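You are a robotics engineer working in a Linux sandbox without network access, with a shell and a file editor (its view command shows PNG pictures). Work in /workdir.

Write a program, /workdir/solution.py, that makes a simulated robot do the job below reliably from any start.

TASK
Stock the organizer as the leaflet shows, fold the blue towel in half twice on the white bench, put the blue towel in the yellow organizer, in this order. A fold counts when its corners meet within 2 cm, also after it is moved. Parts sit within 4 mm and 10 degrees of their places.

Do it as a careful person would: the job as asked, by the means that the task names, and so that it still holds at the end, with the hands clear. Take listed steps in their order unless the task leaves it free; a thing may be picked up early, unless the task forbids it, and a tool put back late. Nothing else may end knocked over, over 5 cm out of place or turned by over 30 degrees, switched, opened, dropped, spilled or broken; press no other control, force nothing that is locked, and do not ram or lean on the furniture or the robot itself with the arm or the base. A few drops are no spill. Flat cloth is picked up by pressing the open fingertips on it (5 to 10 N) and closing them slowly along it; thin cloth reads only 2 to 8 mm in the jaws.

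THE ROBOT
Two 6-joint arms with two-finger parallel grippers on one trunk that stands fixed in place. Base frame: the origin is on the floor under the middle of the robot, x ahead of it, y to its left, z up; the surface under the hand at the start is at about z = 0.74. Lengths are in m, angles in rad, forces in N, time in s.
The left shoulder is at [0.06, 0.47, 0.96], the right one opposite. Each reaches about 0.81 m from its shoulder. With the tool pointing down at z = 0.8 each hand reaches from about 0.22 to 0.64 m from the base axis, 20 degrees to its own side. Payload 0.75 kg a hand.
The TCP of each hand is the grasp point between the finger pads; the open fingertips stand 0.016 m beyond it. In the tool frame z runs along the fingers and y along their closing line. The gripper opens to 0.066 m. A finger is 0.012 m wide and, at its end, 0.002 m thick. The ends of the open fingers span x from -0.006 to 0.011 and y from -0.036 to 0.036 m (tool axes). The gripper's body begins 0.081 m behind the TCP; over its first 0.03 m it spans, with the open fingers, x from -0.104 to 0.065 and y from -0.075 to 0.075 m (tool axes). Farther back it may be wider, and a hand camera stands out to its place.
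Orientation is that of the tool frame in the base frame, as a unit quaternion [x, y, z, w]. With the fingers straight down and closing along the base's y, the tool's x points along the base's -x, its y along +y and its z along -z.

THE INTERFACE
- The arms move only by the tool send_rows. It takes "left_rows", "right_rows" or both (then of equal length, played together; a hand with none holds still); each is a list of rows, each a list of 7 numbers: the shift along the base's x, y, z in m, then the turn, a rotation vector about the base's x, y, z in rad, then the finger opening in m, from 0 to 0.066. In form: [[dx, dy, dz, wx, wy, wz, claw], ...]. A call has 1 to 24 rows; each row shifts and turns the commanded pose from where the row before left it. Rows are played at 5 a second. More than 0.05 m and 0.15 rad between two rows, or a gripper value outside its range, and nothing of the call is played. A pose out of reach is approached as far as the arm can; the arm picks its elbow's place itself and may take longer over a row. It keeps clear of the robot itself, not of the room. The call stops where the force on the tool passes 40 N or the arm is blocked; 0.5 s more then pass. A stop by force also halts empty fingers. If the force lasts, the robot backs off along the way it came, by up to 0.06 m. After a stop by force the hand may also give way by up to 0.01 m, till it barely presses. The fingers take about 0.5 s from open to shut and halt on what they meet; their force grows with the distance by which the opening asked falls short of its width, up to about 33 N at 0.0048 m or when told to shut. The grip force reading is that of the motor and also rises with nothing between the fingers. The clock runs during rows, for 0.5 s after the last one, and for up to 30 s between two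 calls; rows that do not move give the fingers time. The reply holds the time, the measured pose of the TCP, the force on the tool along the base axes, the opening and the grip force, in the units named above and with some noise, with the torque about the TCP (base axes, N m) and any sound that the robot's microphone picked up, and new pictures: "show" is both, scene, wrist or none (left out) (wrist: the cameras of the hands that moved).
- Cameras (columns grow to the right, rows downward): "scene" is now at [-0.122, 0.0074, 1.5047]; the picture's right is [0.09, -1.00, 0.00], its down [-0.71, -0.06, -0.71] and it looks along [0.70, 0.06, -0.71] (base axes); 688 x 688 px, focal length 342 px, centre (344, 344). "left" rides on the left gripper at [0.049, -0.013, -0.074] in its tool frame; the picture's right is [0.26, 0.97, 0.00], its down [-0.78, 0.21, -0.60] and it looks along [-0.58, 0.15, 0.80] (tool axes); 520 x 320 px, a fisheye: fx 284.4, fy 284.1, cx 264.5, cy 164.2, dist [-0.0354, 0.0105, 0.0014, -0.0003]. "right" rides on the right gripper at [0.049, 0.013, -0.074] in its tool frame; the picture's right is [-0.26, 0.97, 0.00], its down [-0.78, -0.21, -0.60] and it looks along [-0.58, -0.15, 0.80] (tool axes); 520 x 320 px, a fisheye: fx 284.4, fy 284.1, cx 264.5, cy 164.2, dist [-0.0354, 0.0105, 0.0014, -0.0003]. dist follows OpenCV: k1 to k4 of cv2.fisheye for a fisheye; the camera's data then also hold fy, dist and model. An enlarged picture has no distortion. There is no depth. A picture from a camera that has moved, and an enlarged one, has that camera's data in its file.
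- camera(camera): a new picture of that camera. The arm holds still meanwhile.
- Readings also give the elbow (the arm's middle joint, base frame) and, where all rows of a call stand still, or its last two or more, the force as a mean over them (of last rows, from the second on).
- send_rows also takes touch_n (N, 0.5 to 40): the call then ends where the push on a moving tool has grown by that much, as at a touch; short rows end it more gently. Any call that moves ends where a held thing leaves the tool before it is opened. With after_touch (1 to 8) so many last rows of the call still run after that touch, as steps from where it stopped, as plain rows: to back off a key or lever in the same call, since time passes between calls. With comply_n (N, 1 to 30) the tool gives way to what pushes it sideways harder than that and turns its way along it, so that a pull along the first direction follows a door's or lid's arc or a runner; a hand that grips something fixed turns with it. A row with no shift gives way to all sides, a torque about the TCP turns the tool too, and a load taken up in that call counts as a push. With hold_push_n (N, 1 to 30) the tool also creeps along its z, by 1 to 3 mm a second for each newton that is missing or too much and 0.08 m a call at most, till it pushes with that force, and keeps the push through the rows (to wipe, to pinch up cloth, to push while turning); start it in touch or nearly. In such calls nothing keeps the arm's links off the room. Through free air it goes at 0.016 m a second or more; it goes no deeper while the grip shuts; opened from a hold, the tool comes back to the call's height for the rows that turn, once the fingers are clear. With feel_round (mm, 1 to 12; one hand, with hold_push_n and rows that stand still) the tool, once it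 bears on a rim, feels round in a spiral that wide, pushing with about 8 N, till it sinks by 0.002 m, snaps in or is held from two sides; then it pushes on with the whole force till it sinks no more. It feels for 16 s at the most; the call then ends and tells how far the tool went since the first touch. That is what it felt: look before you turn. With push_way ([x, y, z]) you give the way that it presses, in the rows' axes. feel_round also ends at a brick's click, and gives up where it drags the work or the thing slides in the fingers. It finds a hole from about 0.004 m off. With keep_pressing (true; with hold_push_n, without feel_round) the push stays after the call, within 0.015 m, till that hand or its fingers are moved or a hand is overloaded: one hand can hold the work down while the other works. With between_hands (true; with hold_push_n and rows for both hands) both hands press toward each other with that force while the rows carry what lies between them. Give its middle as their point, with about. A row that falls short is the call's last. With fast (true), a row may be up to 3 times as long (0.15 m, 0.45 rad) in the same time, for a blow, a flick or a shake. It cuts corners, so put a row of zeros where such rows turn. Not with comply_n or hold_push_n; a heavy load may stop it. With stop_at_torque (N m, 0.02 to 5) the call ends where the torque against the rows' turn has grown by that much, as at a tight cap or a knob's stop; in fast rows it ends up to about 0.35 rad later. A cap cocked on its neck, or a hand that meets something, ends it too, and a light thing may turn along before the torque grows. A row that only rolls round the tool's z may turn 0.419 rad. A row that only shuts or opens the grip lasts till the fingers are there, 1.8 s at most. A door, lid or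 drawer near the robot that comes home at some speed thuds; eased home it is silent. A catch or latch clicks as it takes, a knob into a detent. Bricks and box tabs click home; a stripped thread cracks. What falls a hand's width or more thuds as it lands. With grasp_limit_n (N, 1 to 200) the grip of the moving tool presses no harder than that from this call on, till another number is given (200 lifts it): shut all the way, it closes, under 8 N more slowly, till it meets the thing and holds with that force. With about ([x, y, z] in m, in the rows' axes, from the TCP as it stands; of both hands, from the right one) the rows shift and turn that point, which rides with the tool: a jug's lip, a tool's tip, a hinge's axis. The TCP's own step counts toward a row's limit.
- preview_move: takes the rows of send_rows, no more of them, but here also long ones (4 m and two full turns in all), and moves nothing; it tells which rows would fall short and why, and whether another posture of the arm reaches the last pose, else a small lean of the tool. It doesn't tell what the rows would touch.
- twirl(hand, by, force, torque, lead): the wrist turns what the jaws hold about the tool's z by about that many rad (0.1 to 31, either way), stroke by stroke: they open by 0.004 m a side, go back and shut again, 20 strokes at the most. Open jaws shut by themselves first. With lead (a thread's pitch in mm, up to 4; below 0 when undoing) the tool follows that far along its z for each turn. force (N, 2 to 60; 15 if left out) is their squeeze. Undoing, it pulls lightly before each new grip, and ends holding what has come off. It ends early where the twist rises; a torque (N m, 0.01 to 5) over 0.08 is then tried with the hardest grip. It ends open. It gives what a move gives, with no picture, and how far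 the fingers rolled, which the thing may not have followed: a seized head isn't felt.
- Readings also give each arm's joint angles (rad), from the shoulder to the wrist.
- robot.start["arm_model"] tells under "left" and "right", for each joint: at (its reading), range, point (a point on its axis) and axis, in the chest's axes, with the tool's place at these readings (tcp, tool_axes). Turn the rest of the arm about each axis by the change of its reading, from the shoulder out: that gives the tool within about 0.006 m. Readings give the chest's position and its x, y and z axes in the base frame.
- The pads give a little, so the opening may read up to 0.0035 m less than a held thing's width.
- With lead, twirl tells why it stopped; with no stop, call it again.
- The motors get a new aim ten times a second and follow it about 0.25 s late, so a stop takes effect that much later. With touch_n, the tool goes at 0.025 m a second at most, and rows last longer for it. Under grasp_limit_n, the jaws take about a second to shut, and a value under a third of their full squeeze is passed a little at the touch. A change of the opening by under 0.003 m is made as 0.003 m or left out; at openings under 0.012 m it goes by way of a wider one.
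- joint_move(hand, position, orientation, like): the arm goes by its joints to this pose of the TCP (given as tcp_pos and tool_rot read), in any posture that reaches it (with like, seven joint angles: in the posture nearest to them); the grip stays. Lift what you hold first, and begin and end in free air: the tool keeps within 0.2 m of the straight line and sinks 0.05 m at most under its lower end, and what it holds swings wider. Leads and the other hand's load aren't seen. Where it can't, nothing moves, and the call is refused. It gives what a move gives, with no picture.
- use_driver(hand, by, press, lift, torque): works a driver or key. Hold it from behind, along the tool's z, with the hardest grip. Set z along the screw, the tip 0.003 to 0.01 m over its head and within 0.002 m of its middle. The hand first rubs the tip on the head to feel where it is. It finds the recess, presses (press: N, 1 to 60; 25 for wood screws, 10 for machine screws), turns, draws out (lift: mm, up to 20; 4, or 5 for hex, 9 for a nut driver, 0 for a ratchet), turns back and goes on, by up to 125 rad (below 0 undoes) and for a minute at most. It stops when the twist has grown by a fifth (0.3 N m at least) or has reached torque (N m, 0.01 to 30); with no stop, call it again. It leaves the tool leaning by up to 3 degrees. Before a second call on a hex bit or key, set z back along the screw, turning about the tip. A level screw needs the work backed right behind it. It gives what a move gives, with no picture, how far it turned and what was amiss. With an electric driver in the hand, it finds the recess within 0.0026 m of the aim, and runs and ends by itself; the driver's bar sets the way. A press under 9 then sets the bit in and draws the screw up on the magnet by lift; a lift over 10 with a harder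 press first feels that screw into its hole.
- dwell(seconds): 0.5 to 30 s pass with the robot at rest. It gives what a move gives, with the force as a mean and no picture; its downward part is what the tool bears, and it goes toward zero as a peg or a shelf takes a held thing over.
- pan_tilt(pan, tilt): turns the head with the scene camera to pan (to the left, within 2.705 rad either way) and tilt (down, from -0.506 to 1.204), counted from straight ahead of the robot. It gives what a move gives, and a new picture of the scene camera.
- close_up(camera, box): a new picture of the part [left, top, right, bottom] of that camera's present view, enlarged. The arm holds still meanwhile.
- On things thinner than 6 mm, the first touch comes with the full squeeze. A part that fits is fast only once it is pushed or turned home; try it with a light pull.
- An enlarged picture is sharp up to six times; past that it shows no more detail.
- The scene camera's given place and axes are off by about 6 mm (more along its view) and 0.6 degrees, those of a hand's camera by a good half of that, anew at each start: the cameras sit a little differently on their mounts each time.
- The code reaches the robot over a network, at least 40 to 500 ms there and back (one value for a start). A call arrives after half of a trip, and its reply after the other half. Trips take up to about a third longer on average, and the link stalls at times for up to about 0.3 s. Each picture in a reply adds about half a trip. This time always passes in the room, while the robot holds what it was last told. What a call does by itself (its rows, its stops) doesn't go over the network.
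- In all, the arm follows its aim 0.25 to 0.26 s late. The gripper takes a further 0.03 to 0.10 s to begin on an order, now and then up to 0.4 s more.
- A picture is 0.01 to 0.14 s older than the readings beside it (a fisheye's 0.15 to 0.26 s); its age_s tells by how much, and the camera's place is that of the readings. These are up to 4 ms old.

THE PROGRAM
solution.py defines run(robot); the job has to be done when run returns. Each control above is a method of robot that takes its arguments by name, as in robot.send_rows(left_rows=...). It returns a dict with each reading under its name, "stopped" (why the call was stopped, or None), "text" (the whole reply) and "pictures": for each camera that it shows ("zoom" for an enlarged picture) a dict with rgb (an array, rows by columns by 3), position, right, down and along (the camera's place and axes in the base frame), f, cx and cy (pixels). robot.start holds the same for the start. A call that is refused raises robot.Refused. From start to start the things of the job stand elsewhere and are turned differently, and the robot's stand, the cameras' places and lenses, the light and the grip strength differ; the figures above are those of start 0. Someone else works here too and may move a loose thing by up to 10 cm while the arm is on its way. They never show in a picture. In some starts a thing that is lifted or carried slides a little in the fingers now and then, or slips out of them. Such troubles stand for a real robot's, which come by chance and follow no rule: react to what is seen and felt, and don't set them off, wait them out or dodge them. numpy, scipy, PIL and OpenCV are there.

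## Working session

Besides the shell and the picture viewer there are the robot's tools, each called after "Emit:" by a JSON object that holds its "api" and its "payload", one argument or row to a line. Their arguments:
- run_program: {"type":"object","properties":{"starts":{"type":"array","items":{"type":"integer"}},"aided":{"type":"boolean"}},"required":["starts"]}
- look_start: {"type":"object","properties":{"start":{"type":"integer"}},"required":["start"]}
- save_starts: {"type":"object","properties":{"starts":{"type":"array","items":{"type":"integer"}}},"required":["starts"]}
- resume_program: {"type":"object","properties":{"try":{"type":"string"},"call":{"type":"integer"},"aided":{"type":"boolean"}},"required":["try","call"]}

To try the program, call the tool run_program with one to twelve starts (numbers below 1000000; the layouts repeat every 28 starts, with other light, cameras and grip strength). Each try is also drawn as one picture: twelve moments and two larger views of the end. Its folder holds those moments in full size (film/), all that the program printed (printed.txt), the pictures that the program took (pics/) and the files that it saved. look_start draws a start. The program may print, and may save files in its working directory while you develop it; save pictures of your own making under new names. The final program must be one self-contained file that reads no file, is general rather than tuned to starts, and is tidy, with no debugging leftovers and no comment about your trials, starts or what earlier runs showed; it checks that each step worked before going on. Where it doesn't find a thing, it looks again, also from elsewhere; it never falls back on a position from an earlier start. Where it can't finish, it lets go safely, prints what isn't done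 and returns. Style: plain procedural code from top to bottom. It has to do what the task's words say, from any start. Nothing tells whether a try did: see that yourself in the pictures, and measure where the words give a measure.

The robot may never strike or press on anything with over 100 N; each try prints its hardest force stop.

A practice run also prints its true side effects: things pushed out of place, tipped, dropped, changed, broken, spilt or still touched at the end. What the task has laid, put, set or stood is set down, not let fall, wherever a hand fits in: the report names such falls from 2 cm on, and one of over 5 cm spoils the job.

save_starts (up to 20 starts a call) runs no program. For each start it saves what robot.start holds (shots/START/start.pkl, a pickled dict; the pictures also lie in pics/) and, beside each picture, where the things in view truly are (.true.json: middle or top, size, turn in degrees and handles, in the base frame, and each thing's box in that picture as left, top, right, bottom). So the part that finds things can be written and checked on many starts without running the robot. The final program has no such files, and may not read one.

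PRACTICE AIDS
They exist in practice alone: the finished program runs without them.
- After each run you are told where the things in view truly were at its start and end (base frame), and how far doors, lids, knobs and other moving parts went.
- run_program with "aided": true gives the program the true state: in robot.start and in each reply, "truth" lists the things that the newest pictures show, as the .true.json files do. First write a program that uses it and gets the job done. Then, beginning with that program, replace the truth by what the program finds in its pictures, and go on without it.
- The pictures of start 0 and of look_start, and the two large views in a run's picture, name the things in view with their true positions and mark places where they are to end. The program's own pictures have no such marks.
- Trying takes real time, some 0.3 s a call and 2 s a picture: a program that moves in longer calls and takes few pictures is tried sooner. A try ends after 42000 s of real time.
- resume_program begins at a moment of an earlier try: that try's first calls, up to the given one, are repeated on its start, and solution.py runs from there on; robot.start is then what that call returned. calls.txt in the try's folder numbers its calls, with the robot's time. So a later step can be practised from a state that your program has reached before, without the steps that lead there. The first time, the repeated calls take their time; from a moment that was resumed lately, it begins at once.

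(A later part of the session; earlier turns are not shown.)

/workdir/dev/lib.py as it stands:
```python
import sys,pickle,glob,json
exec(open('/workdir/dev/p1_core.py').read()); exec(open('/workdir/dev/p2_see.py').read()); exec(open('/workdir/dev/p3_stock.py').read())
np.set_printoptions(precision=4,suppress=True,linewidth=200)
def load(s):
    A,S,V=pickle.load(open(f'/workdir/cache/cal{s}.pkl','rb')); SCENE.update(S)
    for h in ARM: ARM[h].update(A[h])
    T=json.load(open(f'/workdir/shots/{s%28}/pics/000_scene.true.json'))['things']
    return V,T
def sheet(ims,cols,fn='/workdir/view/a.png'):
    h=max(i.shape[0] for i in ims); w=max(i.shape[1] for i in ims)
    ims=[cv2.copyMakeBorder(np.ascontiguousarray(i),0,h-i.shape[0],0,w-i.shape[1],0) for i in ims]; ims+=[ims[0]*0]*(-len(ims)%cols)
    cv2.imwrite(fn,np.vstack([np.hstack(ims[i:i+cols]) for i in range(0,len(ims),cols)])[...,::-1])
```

```bash
cd /workdir && cat dev/tops.py dev/wv.py dev/pm.py && for s in 0 1 2; do echo == $s; grep -v "edge\|down\|TOP" runs/026_start$s/log.txt | cut -c1-190; done
```

```text
import sys,glob,cv2,numpy as np
# tops.py run size [maxcols] [pattern]
run,size=sys.argv[1],int(sys.argv[2]); mc=int(sys.argv[3]) if len(sys.argv)>3 else 99; pat=sys.argv[4] if len(sys.argv)>4 else 'top*.png'
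rows=[]
for d in sorted(glob.glob(f'runs/{run}*')):
    ims=[cv2.resize(cv2.imread(f),(size,size),interpolation=cv2.INTER_AREA) for f in sorted(glob.glob(d+'/'+pat))]
    rows+=[ims[i:i+mc] for i in range(0,len(ims),mc)]
n=max(map(len,rows))
cv2.imwrite('view/a.png',np.vstack([np.hstack(r+[r[0]*0]*(n-len(r))) for r in rows]))
# wv.py RUN tags size cols [starts]: montage of dumped scene views with truth corners
import sys; exec(open('/workdir/dev/lib.py').read())
run,tags,size,cols=sys.argv[1],sys.argv[2].split(','),int(sys.argv[3]),int(sys.argv[4]); starts=sys.argv[5].split(',') if len(sys.argv)>5 else ['*']
ims=[]
for s in starts:
  for fn in sorted(glob.glob(f'/workdir/runs/{run}_start{s}/w*.pkl')):
    d=pickle.load(open(fn,'rb'))
    if d['tag'] not in tags: continue
    im=d['cam']['rgb'].copy()
    for k,p in enumerate(project(d['cam'],d['tc'])): cv2.circle(im,tuple(int(v) for v in p),7,(255,0,0),2); cv2.putText(im,str(k),(int(p[0])+8,int(p[1])),0,0.9,(255,0,0),2)
    im=cv2.resize(im,(size,size*im.shape[0]//im.shape[1]),interpolation=cv2.INTER_AREA)
    cv2.putText(im,fn.split('start')[1].replace('.pkl',''),(3,14),0,0.45,(0,255,0),1); ims.append(im)
print(len(ims)); sheet(ims,cols)
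exec(open('/workdir/dev/lib.py').read())
import sys
ims=[]
for n in sys.argv[3:]:
    im=cv2.imread(f'/workdir/runs/{sys.argv[1]}/pics/{n}.png')[...,::-1].copy(); im=(255*(im/255.)**0.7).astype(np.uint8)
    if 'zoom' in n: im=cv2.resize(im,(520,520*im.shape[0]//im.shape[1]),interpolation=cv2.INTER_AREA)[100:420]
    im=np.ascontiguousarray(im); cv2.putText(im,n,(3,14),0,0.5,(255,0,0),1); ims.append(im)
sheet(ims,int(sys.argv[2]))
== 0
20   pushed left [14, -61, -5] [-26, 223, -5] [ 1.5 -2.  -1.1]
25   slid [8, -49, -2] of [32, -263, -40] now [ 0.4756 -0.0265  0.1391] left [123]
34   pushed left [18, -89, -7] [-15, 153, -7] [ 10.1 -11.4  -5.4]
40   slid [13, -80, 6] of [31, -220, 0] now [ 0.4886 -0.1067  0.1451] left [44]
50   pushed left [31, -150, -6] [8, 8, -6] [-17.4  23.9   6.5]
55   slid [23, -135, 8] of [20, -137, 0] now [ 0.5117 -0.2421  0.1533] left [-90]
55 LOOK area 0.33 [192] ['114', '85'] [[52, 40], [52, 52]]
67    nip left 1 seen [-8, 1] lean 0.00 c2[9,-3,-1]
74     closed left 0.0013 c2[7,-1,10] moved [-1, -2, 0]
77    placed [0, 0, 1] [0.0013] 
80    pressed [1, -1, -4] 
87 LOOK area 0.59 [383] ['95', '107'] [[40, 28], [52, 52]]
93    nip right 1 seen [-9, 2] lean 0.00 c2[4,-4,8]
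104     closed right 0.0013 c2[-1,-2,15] moved [3, 0, 3]
104    pinch left lean 0.50 c3[4,-3,-1]
120     closed left 0.003 c3[12,0,3] moved [1, -9, -1]
125    curtain [290, 315, 834, 303, 35, 787, 306, -13, 1116, 321, 255, 1098] [0.003, 0.0013] 
130    lying ([309, 318], '95', [256, 100], 'c0[-2,-1,-1]') ([273, 30], '91', [304, 268], 'c1[1,-5,-1]') [290]
132    lying ([313, 316], '95', [280, 112], 'c0[-2,-1,-1]') ([272, 30], '91', [304, 280], 'c1[1,-5,-1]') [288]
134    lying ([316, 313], '95', [280, 100], 'c0[-2,-1,-1]') ([282, 25], '91', [304, 280], 'c1[1,-5,-1]') [290]
142 LOOK area 0.83 [289] ['96', '90'] [[256, 232], [280, 280]]
147    nip right 1 seen [5, -6] lean 0.00 c1[-5,3,-1]
158     closed right 0.002 c1[-4,1,10] moved [3, 3, 5]
162    nip left 1 seen [-2, -3] lean 0.00 c0[0,4,-1]
168     closed left 0.0015 c0[-5,-3,16] moved [-3, -12, 5]
168   held width [279, 263]
172    curtain [309, 263, 1135, 307, -5, 1131, 327, 8, 805, 369, 282, 827] [0.0015, 0.0018] 
178    lying ([330, 292], '91', [280, 112], 'c3[-5,-1,5]') ([294, 3], '98', [244, 280], 'c2[1,-3,-1]') [291]
180    low [354, 283, 800, 322, 13, 796, 296, 1, 741, 324, 292, 747] [0.0015, 0.0018] 1-2[26,12,55] 0-3[30,-9,53]
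183    placed [-1, 0, -1] [-1, -1, -4] [0.0015, 0.0018] 1-2[3,10,12] 0-3[13,-15,22]
186    pressed [1, 0, -5] [1, -1, -6] 1-2[-6,12,9] 0-3[12,-4,10]
193 FOLD1 1-2[-6,14,8] 0-3[3,7,8] (array([0.1735, 0.3087]), np.float64(0.9342915283327096))
197    nip left 2 seen [-7, -6] lean 0.00 c3[-4,-4,-1]
209     closed left 0.0018 c3[-15,10,-4] moved [3, -1, 5]
214    f2 [307, 42, 805, 280, 34, 749, 288, 18, 741, 310, 290, 759] [0.0015, 0.0095] 0-1[27,8,56] 1-2[-8,16,8]
216    placed [0, 0, -1] [0.0015] 0-1[28,-8,22] 0-2[21,10,27] 1-2[-7,18,5]
219    pressed [-1, 1, -7] 0-1[14,-23,20] 0-2[7,-6,24] 1-2[-7,17,4]
225 FOLD2 0-1[5,-40,5] 0-2[-2,-23,9] 1-2[-7,17,4] (array([0.1757, 0.2989]), np.float64(0.6754087133162071))
230    nip right 4 seen [1, -2] lean 0.00 c0[-5,-1,8]
242     closed right 0.002 c0[1,-6,4] moved [1, 5, 5]
244    lifted [321, 15, 819, 276, 28, 749, 282, 12, 741, 306, 278, 757] [0.009, 0.002] 1-2[-6,16,8]
261    placed [-1, -1, -3] [0.002] 1-3[29,11,8]
264    pressed [3, -2, -5] 1-3[28,11,8]
270 PUT 1-3[28,11,8] (array([0.212 , 0.2154]), np.float64(0.7189964819156291)) [121, 12]
278   pushed right [-11, 136, -2] [13, -22, -2] [ -5.2 -21.5  14.8]
283   slid [-14, 131, 23] of [-21, 136, 0] now [ 0.4974 -0.1108  0.1766] left [44]
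291   pushed right [-13, 87, -3] [8, -15, -3] [ -9.5 -13.4   6.7]
296   slid [-11, 77, -44] of [-13, 79, -35] now [ 0.4868 -0.0337  0.1331] left [115]
304   pushed right [0, 65, -3] [9, -11, -3] [-11.8 -14.1   6.5]
305 GIVEUP time limit
== 1
20   pushed left [29, -195, -5] [13, 6, -5] [-14.   24.8   4.6]
25   slid [16, -184, 16] of [14, -179, 0] now [ 0.4542 -0.2368  0.0957] left [-94]
25 LOOK area 0.26 [92] ['127', '94'] [[16, 52], [40, 52]]
35    nip left 1 seen [-6, 0] lean 0.00 c2[-18,26,27]
45     closed left 0.0027 c2[-29,13,3] moved [1, 2, 3]
48    placed [0, 0, 1] [0.0027] 
51    pressed [2, -6, 0] 
58 LOOK area 0.54 [231] ['92', '120'] [[148, 160], [64, 40]]
62    nip right 1 seen [-4, 1] lean 0.00 c2[-22,28,5]
73     closed right 0.003 c2[-26,9,8] moved [5, 2, 0]
73    pinch left lean 0.58 c3[8,-8,-1]
84     closed left 0.0023 c3[22,-1,6] moved [5, -6, -1]
90    curtain [270, 259, 829, 276, -22, 833, 271, -22, 1096, 309, 245, 1099] [0.0023, 0.003] 
95    lying ([305, 251], '93', [280, 136], 'c0[-2,-3,-1]') ([339, -34], '92', [232, 280], 'c1[1,-5,-1]') [287]
102 LOOK area 0.65 [285] ['94', '93'] [[280, 184], [220, 280]]
108    nip right 1 seen [2, -3] lean 0.00 c1[-1,-1,-1]
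114     closed right 0.0019 c1[2,-1,-1] moved [2, 3, 6]
120    nip left 1 seen [2, 3] lean 0.00 c0[-4,-4,-1]
126     closed left 0.0011 c0[-4,-6,5] moved [2, -12, 1]
126   held width [276, 265]
130    curtain [292, 258, 1121, 298, -5, 1113, 313, -36, 806, 302, 254, 795] [0.0011, 0.0019] 
135    lying ([280, 249], '91', [292, 148], 'c3[-4,-3,3]') ([301, -40], '92', [304, 280], 'c2[1,-4,-1]') [290]
138    low [299, 243, 787, 338, -22, 778, 301, -45, 741, 273, 247, 746] [0.0011, 0.0019] 1-2[37,23,37] 0-3[26,-4,41]
140    placed [1, 1, -1] [0, -1, 2] [0.0011, 0.0019] 1-2[17,22,7] 0-3[15,-4,8]
144    pressed [0, 1, -5] [2, 1, -4] 1-2[5,18,1] 0-3[17,7,12]
151 FOLD1 1-2[4,19,2] 0-3[2,6,10] (array([0.1728, 0.3036]), np.float64(0.9514600866015508))
155    nip left 2 seen [-5, -2] lean 0.00 c3[-3,-6,0]
162     closed left 0.0023 c3[-5,-4,11] moved [1, -1, 4]
167    f2 [307, -24, 799, 302, -50, 743, 311, -67, 741, 298, -15, 794] [0.0019, 0.0087] 0-1[5,26,56] 3-1[-4,35,51] 1-2[-9,17,2] 0-3[9,-9,5]
169    placed [1, 2, 2] [0.0019] 0-1[0,21,25] 3-1[-9,29,21] 0-2[-9,38,26] 1-2[-9,17,1] 3-2[-18,46,22] 0-3[9,-8,4]
172    pressed [0, 0, -5] 0-1[-6,21,26] 2-1[11,-14,0] 3-1[-17,22,5] 0-2[-17,35,26] 3-2[-28,36,5] 0-3[11,-1,21]
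179 FOLD2 0-1[-13,7,31] 2-1[12,-14,0] 3-1[-14,20,9] 0-2[-25,21,31] 3-2[-26,34,9] 0-3[1,-13,22] (array([0.1636, 0.1845]), np.float64(0.8941389757997255))
183    nip right 4 seen [-3, 2] lean 0.00 c2[7,-6,-1]
188     closed right 0.003 c2[8,-4,-3] moved [2, 5, 16]
191    lifted [312, -24, 861, 310, -26, 830, 312, -85, 741, 297, -15, 840] [0.008, 0.003] 0-1[2,2,31] 3-1[-13,11,10] 0-3[15,-9,21]
205    placed [2, 1, 2] [0.0034] 0-1[-2,0,31]
208    pressed [0, -1, -7] 0-1[-14,3,26]
213 PUT 1-0[29,-6,0] (array([0.1628, 0.2405]), np.float64(0.6660346939071198)) [66, -12]
222   pushed right [-13, 191, -4] [6, -10, -4] [ -7.  -10.5   5.5]
226   slid [-51, 193, 289] of [-17, 179, 0] now [ 0.4032 -0.044   0.3845] left [137]
236   slid [0, 0, 0] of [41, 9, -129] now [ 0.4032 -0.044   0.3845] left [137]
243   pushed left [17, 94, 55] [-49, 54, 55] [-3.  11.6  2.1]
247   slid [0, 0, 0] of [41, 9, -129] now [ 0.4032 -0.044   0.3845] left [137]
254   pushed left [20, 110, 52] [-45, 69, 52] [-1.4 11.9  1.9]
258   slid [0, 0, 0] of [41, 9, -129] now [ 0.4032 -0.044   0.3845] left [137]
258 BACK False [-35, 9, 305] 1-0[31,2,2]
== 2
21   pushed left [2, -164, -7] [11, 39, -7] [ 15.4 -17.1  -5. ]
26   slid [1, -145, 73] of [2, -177, 77] now [ 0.4878 -0.1931  0.0456] left [-58]
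26 LOOK area 0.35 [149] ['23', '124'] [[28, 40], [52, 16]]
26    pinch right lean 0.78 c2[-4,-5,5]
37     closed right 0.0 c2[-11,-27,-2] moved [0, -1, 3]
44 LOOK area 0.35 [149] ['23', '128'] [[28, 52], [52, 28]]
44    pinch right lean 0.76 c2[-1,-4,1]
54     closed right 0.0022 c2[-10,-19,20] moved [3, 2, 12]
57    nip left 1 seen [-5, 2] lean 0.20 c3[6,-2,-1]
68     closed left 0.002 c3[2,-4,9] moved [5, -3, 13]
72    curtain [256, 259, 799, 286, -25, 811, 295, -5, 1136, 305, 237, 1111] [0.002, 0.0022] 
77    lying ([235, 266], '99', [280, 148], 'c0[-3,-2,4]') ([240, -22], '93', [304, 280], 'c1[-1,-3,-1]') [288]
79    lying ([268, 260], '101', [280, 244], 'c0[-3,0,4]') ([288, -25], '91', [304, 280], 'c1[0,-4,-1]') [286]
87 LOOK area 0.95 [287] ['100', '91'] [[256, 256], [304, 268]]
92    nip right 1 seen [3, -4] lean 0.00 c1[-3,1,-1]
102     closed right 0.002 c1[-7,2,-2] moved [2, 1, 5]
108    nip left 1 seen [-4, -3] lean 0.00 c0[-3,-2,4]
114     closed left 0.0017 c0[-2,0,6] moved [-3, -8, 6]
114   held width [276, 267]
118    curtain [301, 269, 1119, 297, 8, 1114, 331, -16, 799, 323, 268, 793] [0.0017, 0.002] 
123    lying ([273, 286], '102', [280, 148], 'c3[-1,0,-1]') ([266, -2], '81', [304, 280], 'c2[-1,-2,-1]') [288]
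126    low [302, 280, 789, 294, 10, 780, 265, -5, 741, 274, 286, 741] [0.0017, 0.002] 1-2[29,15,39] 0-3[28,-6,48]
128    placed [-1, 1, -1] [-1, 0, 0] [0.0017, 0.002] 2-1[-7,-13,0] 0-3[8,-9,11]
135    pressed [2, -3, -6] [3, 2, -4] 1-2[6,14,1] 0-3[-8,1,3]
143 FOLD1 1-2[5,13,2] 0-3[-8,0,3] (array([0.176 , 0.3016]), np.float64(0.9652977403966777))
147    nip left 2 seen [-2, -2] lean 0.00 c0[-1,3,2]
157     closed left 0.0027 c3[5,8,10] moved [-3, -1, 7]
162    f2 [260, 24, 801, 251, 8, 742, 250, -3, 741, 274, 10, 794] [0.0027, 0.009] 0-1[9,16,59] 3-1[23,2,52] 0-2[10,27,60] 1-2[1,11,1] 3-2[24,13,53] 0-3[-14,14,7]
164    placed [-1, 0, 1] [0.0027] 0-1[9,-4,28] 3-1[23,-18,21] 0-2[14,9,29] 1-2[5,13,1] 3-2[28,-5,22] 0-3[-14,14,7]
166    pressed [2, -2, -6] 0-1[12,-22,29] 3-1[20,-30,19] 0-2[17,-8,30] 1-2[5,14,1] 3-2[25,-16,20] 0-3[-8,8,10]
173 FOLD2 1-0[14,49,1] 2-0[8,35,0] 3-0[26,11,16] 3-1[12,-38,15] 1-2[6,14,1] 3-2[18,-24,16] (array([0.1641, 0.1763]), np.float64(0.834484363470064))
178    nip right 4 seen [3, -3] lean 0.00 c0[-4,2,-1]
183     closed right 0.0 c3[15,4,2] moved [-1, 2, 13]
187    nip right 4 seen [-3, 1] lean 0.00 c0[-1,1,-1]
192     closed right 0.0 c3[12,2,2] moved [4, 2, 13]
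195    nip right 4 seen [0, 0] lean 0.00 c0[-1,2,-1]
200     closed right 0.0 c3[12,2,0] moved [4, 2, 14]
```

```bash
cd /workdir && python3 dev/tops.py 026_start[0-4] 190 9; for s in 3 4 6 7 8; do echo == $s; grep -v "edge\|down\|TOP\|pushed\|curtain" runs/026_start$s/log.txt | cut -c1-170; done
```

```text
== 3
25   slid [-10, -245, 117] of [-16, -245, 107] now [ 0.4481 -0.2212 -0.003 ] left [-93]
25 LOOK area 0.25 [207] ['120', '105'] [[64, 28], [16, 28]]
36    nip left 1 seen [-6, 0] lean 0.00 c2[-10,19,24]
42     closed left 0.0024 c2[-3,3,3] moved [-1, -1, 6]
45    placed [0, 0, 1] [0.0023] 1-2[-25,-2,2]
48    pressed [0, 0, 0] 2-0[15,-54,9] 1-2[-19,-31,2]
54 LOOK area 0.31 [156] ['92', '122'] [[76, 16], [40, 40]]
59    nip right 1 seen [-3, -5] lean 0.00 c1[14,-13,11]
70     closed right 0.0003 c1[-8,-20,-1] moved [1, 3, 7]
73    nip right 1 seen [-7, 2] lean 0.00 c1[7,-16,6]
84     closed right 0.0022 c1[-2,-16,13] moved [1, 3, 4]
86    nip left 1 seen [-5, -4] lean 0.00 c3[8,-7,-1]
92     closed left 0.0021 c3[11,14,27] moved [5, -4, 16]
100    lying ([638, 313], '28', [28, 40], 'c2[-117,-157,0]') ([443, 45], '136', [76, 28], 'c0[-9,1,-1]') [331]
109 LOOK area 0.30 [309] ['140', '82'] [[28, 76], [40, 40]]
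113    nip right 1 seen [-13, 0] lean 0.42 c1[-15,-7,-1]
123     closed right 0.0028 c1[5,-13,-3] moved [3, 3, 2]
126    nip left 1 seen [-20, -3] lean 0.00 c3[0,-35,-1]
136     closed left 0.0022 c3[10,-2,6] moved [-2, -2, 4]
145    lying ([613, 342], '133', [64, 16], 'c2[-111,-150,1]') ([434, 35], '111', [16, 100], 'c0[-8,0,-1]') [355]
152 LOOK area 0.34 [315] ['78', '93'] [[88, 28], [28, 28]]
159    nip left 1 seen [-9, -3] lean 0.00 c2[74,-48,-1]
170     closed left 0.0027 c2[71,-32,-4] moved [-1, -1, 3]
173    placed [1, 1, 1] [0.0026] 
181    pressed [5, 1, -2] 
184 LOOK area 0.35 [331] ['106', '89'] [[124, 28], [40, 40]]
191    nip left 1 seen [-7, 4] lean 0.00 c1[5,-4,-1]
205     closed left 0.002 c1[-5,3,22] moved [1, 0, 2]
207    placed [0, 0, 2] [0.002] 
209    pressed [4, -1, -2] 
215 LOOK area 0.38 [335] ['98', '104'] [[112, 76], [52, 40]]
220    nip right 1 seen [-1, -5] lean 0.00 c1[-2,3,5]
231     closed right 0.0017 c1[-3,1,24] moved [0, 2, 1]
233    nip left 1 seen [-6, -15] lean 0.00 c2[83,-26,-1]
239     closed left 0.0028 c2[69,-10,-7] moved [0, -4, 6]
247    lying ([630, 375], '63', [8, 28], 'c3[-99,-67,16]') ([594, 22], '82', [52, 52], 'c0[-147,84,69]') [355]
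256 LOOK area 0.33 [315] ['98', '101'] [[100, 64], [40, 40]]
256    pinch right lean 0.30 c1[-2,-1,2]
267     closed right 0.0019 c1[-8,-5,18] moved [5, 3, 11]
270    nip left 1 seen [-2, -7] lean 0.00 c2[87,-3,20]
280     closed left 0.0025 c2[72,3,19] moved [2, -1, 3]
288    lying ([488, 284], '100', [100, 40], 'c3[6,-2,-1]') ([530, 96], '82', [40, 64], 'c0[-81,-11,93]') [193]
296 LOOK area 0.29 [305] ['105', '94'] [[40, 28], [28, 76]]
300    nip right 1 seen [-19, -1] lean 0.44 c1[-33,-6,10]
309 GIVEUP time limit
== 4
26   slid [13, -89, -191] of [11, -87, -190] now [ 0.4683 -0.2059  0.0381] left [-72]
26 LOOK area 0.28 [129] ['94', '87'] [[28, 52], [28, 64]]
39    nip left 1 seen [-10, 2] lean 0.00 c2[-25,49,16]
50     closed left 0.0026 c2[-28,34,-3] moved [1, -2, 9]
53    placed [0, 0, -2] [0.0026] 
56    pressed [1, -3, -2] 
62 LOOK area 0.42 [175] ['103', '100'] [[64, 64], [76, 52]]
68    nip right 1 seen [-4, 0] lean 0.00 c2[24,58,4]
78     closed right 0.0027 c2[10,48,-1] moved [1, 3, 2]
81    nip left 1 seen [-9, -3] lean 0.00 c0[43,-35,-1]
92     closed left 0.0019 c0[48,-15,-7] moved [1, 0, 6]
102    lying ([407, 134], '88', [124, 100], 'c1[1,2,-1]') ([407, 134], '88', [124, 100], 'c1[1,2,-1]') [0]
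112 LOOK area 0.32 [366] ['94', '120'] [[52, 52], [52, 52]]
118    nip left 1 seen [0, 8] lean 0.00 c1[-1,-9,-1]
129     closed left 0.002 c1[-1,-9,9] moved [1, 1, 5]
131    placed [0, 0, 1] [0.002] 3-2[-37,48,0]
135    pressed [1, -2, -3] 3-2[-37,48,0]
141 LOOK area 0.36 [199] ['96', '101'] [[52, 64], [172, 76]]
147    nip left 1 seen [-10, -1] lean 0.06 c3[-70,-20,-1]
152     closed left 0.0023 c3[-63,-11,-3] moved [-2, -2, 2]
156    placed [0, 0, 0] [0.0022] 3-2[-63,16,0]
159    pressed [3, -2, -2] 3-2[-62,12,0]
165 LOOK area 0.35 [63] ['131', '96'] [[52, 172], [52, 64]]
172    nip left 1 seen [-3, 8] lean 0.00 c0[2,-8,0]
182     closed left 0.0019 c0[1,-5,10] moved [0, -1, 5]
184    placed [0, 0, 3] [0.0019] 3-2[-60,18,0]
187    pressed [3, 1, -3] 3-2[-61,17,0]
194 LOOK area 0.34 [59] ['138', '99'] [[52, 76], [40, 52]]
198    nip right 1 seen [-3, 1] lean 0.48 c1[3,-3,4]
210     closed right 0.0023 c1[2,-1,20] moved [14, 13, 0]
214    nip left 1 seen [-14, -14] lean 0.14 c2[-39,-55,-1]
221     closed left 0.0021 c2[-26,-67,-1] moved [-2, -1, 1]
231    lying ([317, 225], '125', [40, 40], 'c3[-5,-49,13]') ([372, 6], '122', [136, 64], 'c0[5,2,-1]') [226]
240 LOOK area 0.50 [239] ['109', '121'] [[40, 16], [100, 64]]
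247    nip left 1 seen [24, 0] lean 0.00 c3[-76,-71,15]
253     closed left 0.0021 c3[-67,-50,18] moved [3, -1, 5]
258    placed [-1, 2, 0] [0.002] 
260    pressed [2, 1, -2] 
266 LOOK area 0.59 [184] ['128', '115'] [[16, 28], [16, 52]]
271    nip left 1 seen [-9, -3] lean 0.00 c1[7,0,6]
282     closed left 0.0018 c1[2,-1,16] moved [0, -3, 6]
285    placed [0, 0, 0] [0.0018] 
288    pressed [3, -1, 0] 
295 LOOK area 0.73 [248] ['102', '114'] [[232, 232], [256, 16]]
300    nip right 1 seen [-9, 2] lean 0.10 c1[-3,-4,18]
310 GIVEUP time limit
== 6
28   slid [-59, -234, -133] of [26, -220, 95] now [ 0.4892 -0.2196  1.5207] left [-48]
28 LOOK area 0.29 [98] ['76', '127'] [[28, 16], [52, 16]]
38    nip left 1 seen [-5, -1] lean 0.28 c2[4,0,-1]
45     closed left 0.0 c2[2,4,-1] moved [6, -2, 2]
49    nip left 1 seen [16, 5] lean 0.24 c2[-2,-2,0]
55     closed left 0.0 c2[10,-13,-6] moved [-10, 3, 6]
59    nip left 1 seen [-12, 2] lean 0.32 c2[9,-3,-1]
74     closed left 0.0021 c2[4,1,-2] moved [9, -1, 1]
78    placed [0, 0, 1] [0.0019] 
81    pressed [4, 1, 0] 
88 LOOK area 0.42 [256] ['95', '108'] [[52, 88], [88, 52]]
93    nip right 1 seen [-8, -6] lean 0.30 c2[-6,5,17]
105     closed right 0.0019 c2[-8,3,20] moved [4, 0, 2]
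105    pinch left lean 0.46 c3[-6,-14,-1]
122     closed left 0.0015 c3[18,-12,-3] moved [5, -5, 2]
138 LOOK area 0.20 [147] ['124', '96'] [[64, 88], [40, 88]]
144    nip left 1 seen [-7, -4] lean 0.00 c0[-13,-30,-1]
151     closed left 0.0019 c0[25,-4,2] moved [0, -3, 3]
154    placed [0, 0, 1] [0.0019] 2-3[15,26,31]
157    pressed [2, -3, 1] 2-3[20,29,27]
164 LOOK area 0.24 [167] ['138', '91'] [[76, 64], [16, 112]]
169    nip left 1 seen [-10, 2] lean 0.00 c1[32,-4,-1]
176     closed left 0.0 c1[18,-17,-3] moved [2, -1, 2]
180    nip left 1 seen [-4, -8] lean 0.00 c1[27,-5,-1]
192     closed left 0.0023 c1[15,-19,10] moved [2, -2, 2]
194    placed [0, 0, 2] [0.0023] 3-2[-1,69,10]
197    pressed [3, 2, 1] 3-2[-3,67,10]
204 LOOK area 0.35 [273] ['85', '98'] [[76, 100], [8, 28]]
209    nip right 1 seen [-3, -2] lean 0.00 c1[11,-3,-1]
220     closed right 0.0027 c1[10,-9,11] moved [0, 0, 1]
220    pinch left lean 0.46 c3[-184,19,20]
231 LOOK area 0.36 [192] ['137', '106'] [[28, 76], [16, 40]]
236    nip right 1 seen [-5, 1] lean 0.00 c1[18,-9,-1]
247     closed right 0.0027 c1[13,-19,8] moved [1, 3, 1]
247    pinch left lean 0.46 c3[-182,17,20]
260     closed left 0.0 c3[-160,21,15] moved [2, -3, 5]
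269 LOOK area 0.36 [191] ['136', '93'] [[28, 76], [8, 40]]
273    nip right 1 seen [-1, 0] lean 0.00 c1[8,-3,-1]
281     closed right 0.0023 c1[5,-3,17] moved [3, 2, 1]
281    pinch left lean 0.42 c3[-178,19,20]
292     closed left 0.0 c3[-158,21,11] moved [4, -2, 9]
306 LOOK area 0.36 [188] ['134', '103'] [[28, 76], [52, 40]]
306 GIVEUP time limit
== 7
23   slid [39, -96, -307] of [36, -90, -300] now [ 0.547  -0.0857  0.2252] left [76]
37   slid [16, -72, -75] of [12, -68, -83] now [ 0.5631 -0.1579  0.1503] left [-7]
50   slid [0, 0, 2] of [4, -27, -4] now [ 0.5631 -0.1584  0.1518] left [-7]
63   slid [7, -31, 5] of [4, -27, -4] now [ 0.5704 -0.1898  0.1563] left [-38]
63 LOOK area 0.25 [92] ['132', '80'] [[28, 28], [28, 52]]
74    nip left 1 seen [-10, -1] lean 0.00 c2[-19,31,27]
80     closed left 0.0022 c2[-29,7,-4] moved [2, -1, 4]
83    placed [0, 0, 1] [0.0022] 
86    pressed [2, 1, -1] 
92 LOOK area 0.63 [238] ['91', '95'] [[136, 28], [148, 88]]
96    nip right 1 seen [-5, 4] lean 0.00 c2[17,76,2]
102     closed right 0.002 c2[-7,56,0] moved [2, 2, 6]
102    pinch left lean 0.48 c3[1,0,-1]
111     closed left 0.0 c3[17,10,-25] moved [9, -6, 24]
120 LOOK area 0.63 [242] ['93', '106'] [[208, 28], [184, 52]]
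124    nip right 1 seen [-5, 2] lean 0.00 c2[5,74,4]
130     closed right 0.0022 c2[-12,55,6] moved [-1, 2, 5]
130    pinch left lean 0.50 c3[1,-2,-1]
144     closed left 0.002 c3[9,-1,-1] moved [11, -9, 26]
154    lying ([355, 237], '101', [124, 196], 'c0[-3,1,2]') ([436, 17], '99', [76, 160], 'c1[-20,44,1]') [234]
162 LOOK area 0.55 [235] ['100', '106'] [[124, 160], [76, 136]]
166    nip right 1 seen [-12, -1] lean 0.40 c1[-3,51,3]
178     closed right 0.002 c1[-9,35,3] moved [4, 4, 1]
181    nip left 1 seen [-4, -13] lean 0.00 c0[-2,5,1]
191     closed left 0.002 c0[0,1,11] moved [3, 1, 6]
199    lying ([310, 275], '89', [196, 136], 'c3[-3,0,3]') ([325, -19], '93', [304, 148], 'c2[-2,-2,-1]') [294]
200    lying ([324, 272], '89', [196, 136], 'c3[-4,-1,3]') ([338, -24], '93', [304, 172], 'c2[-3,-1,-1]') [296]
208 LOOK area 0.92 [296] ['89', '94'] [[220, 304], [196, 160]]
214    nip right 1 seen [1, -6] lean 0.00 c2[-3,5,-1]
220     closed right 0.0013 c2[-6,6,5] moved [0, 1, 5]
223    nip left 1 seen [-13, -19] lean 0.00 c3[-1,2,3]
228     closed left 0.0018 c3[3,2,19] moved [1, -11, 7]
228   held width [271, 259]
237    lying ([343, 322], '101', [292, 136], 'c0[-5,-1,1]') ([322, 33], '93', [232, 148], 'c1[-3,-1,-1]') [289]
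239    low [336, 320, 743, 322, 32, 741, 349, 46, 790, 377, 307, 801] [0.0018, 0.0013] 2-1[27,14,49]
241    placed [0, -1, 0] [0, -1, -2] [0.0018, 0.0013] 3-0[25,-15,24] 2-1[6,15,10]
244    pressed [0, -1, -4] [3, 1, -4] 3-0[8,5,2] 2-1[3,5,15]
251 FOLD1 3-0[8,3,8] 2-1[-8,7,13] (array([0.1753, 0.3015]), np.float64(0.9534076157416288))
254    nip left 2 seen [2, -1] lean 0.00 c0[-4,1,0]
264     closed left 0.0031 c0[0,0,7] moved [1, 0, 6]
269    f2 [333, 54, 789, 324, 8, 741, 314, 12, 753, 335, 50, 804] [0.0031, 0.0086] 3-0[2,-4,15] 0-1[9,46,48] 2-1[-10,4,12] 0-2[19,42,36] 3-2[21,38,51]
270    placed [-1, -2, 2] [0.004] 3-0[1,-4,15] 0-1[0,29,17] 2-1[-11,1,2] 3-1[1,25,32] 0-2[11,28,15] 3-2[12,24,30]
273    pressed [3, 0, -4] 3-0[0,-9,3] 0-1[-1,21,16] 2-1[-12,1,4] 3-1[-1,12,19] 0-2[11,20,12] 3-2[11,11,15]
280 FOLD2 0-1[-16,24,32] 2-1[-11,2,0] 3-1[-16,-2,1] 0-2[-5,22,32] 3-2[-5,-4,1] 0-3[0,26,31] (array([0.1473, 0.1898]), np.float64(0.9116444206952149))
284    nip right 4 seen [-3, 3] lean 0.00 c3[3,-5,0]
289     closed right 0.0029 c3[1,0,-2] moved [1, 6, 3]
291    lifted [325, 37, 818, 324, -1, 741, 313, -1, 752, 326, 36, 804] [0.0081, 0.0029] 2-1[-11,0,11] 3-2[13,37,52] 0-3[-1,1,14]
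306 GIVEUP time limit
== 8
28   slid [5, -293, 13] of [1, -294, 0] now [ 0.4691 -0.2232  0.0158] left [-93]
28 LOOK area 0.31 [139] ['113', '107'] [[28, 28], [28, 16]]
47    nip left 1 seen [-6, 0] lean 0.00 c2[8,-2,-1]
58     closed left 0.0018 c2[0,-1,10] moved [0, 0, 0]
61    placed [0, 0, -1] [0.0018] 
64    pressed [3, -1, -3] 
71 LOOK area 0.46 [335] ['131', '112'] [[28, 40], [64, 40]]
75    nip right 1 seen [-7, -1] lean 0.00 c2[-3,-1,12]
86     closed right 0.0018 c2[-10,4,16] moved [2, 0, 1]
86    pinch left lean 0.50 c3[-4,-12,-1]
96     closed left 0.0023 c3[22,-2,1] moved [5, -8, -1]
106    lying ([281, 285], '97', [280, 136], 'c0[-3,1,2]') ([259, -3], '91', [304, 280], 'c1[-2,-1,-1]') [288]
108    lying ([291, 279], '96', [280, 124], 'c0[-3,1,3]') ([278, -8], '92', [304, 280], 'c1[-2,-2,-1]') [287]
117 LOOK area 0.93 [287] ['96', '91'] [[280, 304], [292, 280]]
122    nip right 1 seen [2, -4] lean 0.00 c1[-3,2,-1]
132     closed right 0.0026 c1[-2,2,2] moved [0, 1, 3]
136    nip left 1 seen [-9, -8] lean 0.00 c0[1,5,1]
141     closed left 0.0016 c0[-2,-2,17] moved [-3, -11, 5]
141   held width [274, 258]
150    lying ([325, 274], '126', [28, 124], 'c3[-6,-8,12]') ([307, -16], '99', [304, 268], 'c2[-1,-1,-1]') [291]
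152    low [355, 262, 799, 343, -2, 786, 307, -17, 741, 320, 266, 754] [0.0016, 0.0026] 1-2[36,15,45] 0-3[35,-4,45]
154    placed [0, 1, 2] [-1, -1, -2] [0.0016, 0.0026] 1-2[12,15,5] 0-3[0,-8,14]
158    pressed [2, 4, -5] [3, -2, -7] 1-2[11,19,2] 0-3[8,-4,7]
165 FOLD1 1-2[9,19,2] 0-3[-1,4,5] (array([0.1718, 0.304 ]), np.float64(0.9486952515217004))
168    nip left 2 seen [-8, -5] lean 0.00 c3[0,-2,7]
175     closed left 0.0021 c3[0,2,11] moved [-2, -1, 3]
180    f2 [324, 32, 808, 299, 20, 743, 292, 2, 741, 327, 30, 798] [0.0021, 0.0088] 3-1[28,10,55] 1-2[7,18,2] 0-3[-3,2,10]
182    placed [1, 0, 2] [0.0021] 0-1[24,-5,33] 3-1[27,-7,24] 0-2[31,13,34] 1-2[7,18,1] 3-2[34,11,25] 0-3[-3,2,9]
186    pressed [2, -3, -6] 0-1[2,-32,30] 3-1[2,-28,6] 0-2[10,-13,31] 1-2[8,19,1] 3-2[10,-9,7] 0-3[0,-4,24]
192 FOLD2 3-0[19,21,3] 0-1[-20,-49,3] 3-1[-1,-28,6] 0-2[-12,-29,4] 1-2[8,20,1] 3-2[7,-8,7] (array([0.168, 0.181]), np.float64(0.8206928828377172))
197    nip right 4 seen [0, -2] lean 0.00 c0[-3,1,3]
204     closed right 0.0 c0[-7,-3,-3] moved [-1, 1, 2]
207    nip right 4 seen [2, 4] lean 0.00 c0[-2,1,-1]
218     closed right 0.0021 c0[0,1,3] moved [-1, 2, 3]
220    lifted [314, 4, 829, 296, 15, 742, 287, -5, 741, 312, 11, 825] [0.0083, 0.0018] 1-2[9,20,1] 0-3[2,-7,4]
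235    placed [1, -2, 0] [0.0018] 1-3[55,13,4]
237    pressed [1, 0, -6] 1-3[55,13,4]
242 PUT 1-3[55,13,4] (array([0.2202, 0.2216]), np.float64(0.7024383349926018)) [143, 37]
251   slid [1, 4, 2] of [-5, 291, 0] now [ 0.4699 -0.2192  0.018 ] left [-88]
260   slid [0, 0, -1] of [-5, 294, 0] now [ 0.4699 -0.2192  0.0173] left [-88]
269   slid [0, 7, -7] of [-5, 291, 0] now [ 0.4704 -0.2123  0.0105] left [-83]
279   slid [1, 3, 8] of [-3, 279, 0] now [ 0.4716 -0.2096  0.018 ] left [-79]
279 BACK False [7, -279, 15] 1-3[56,14,5]
```

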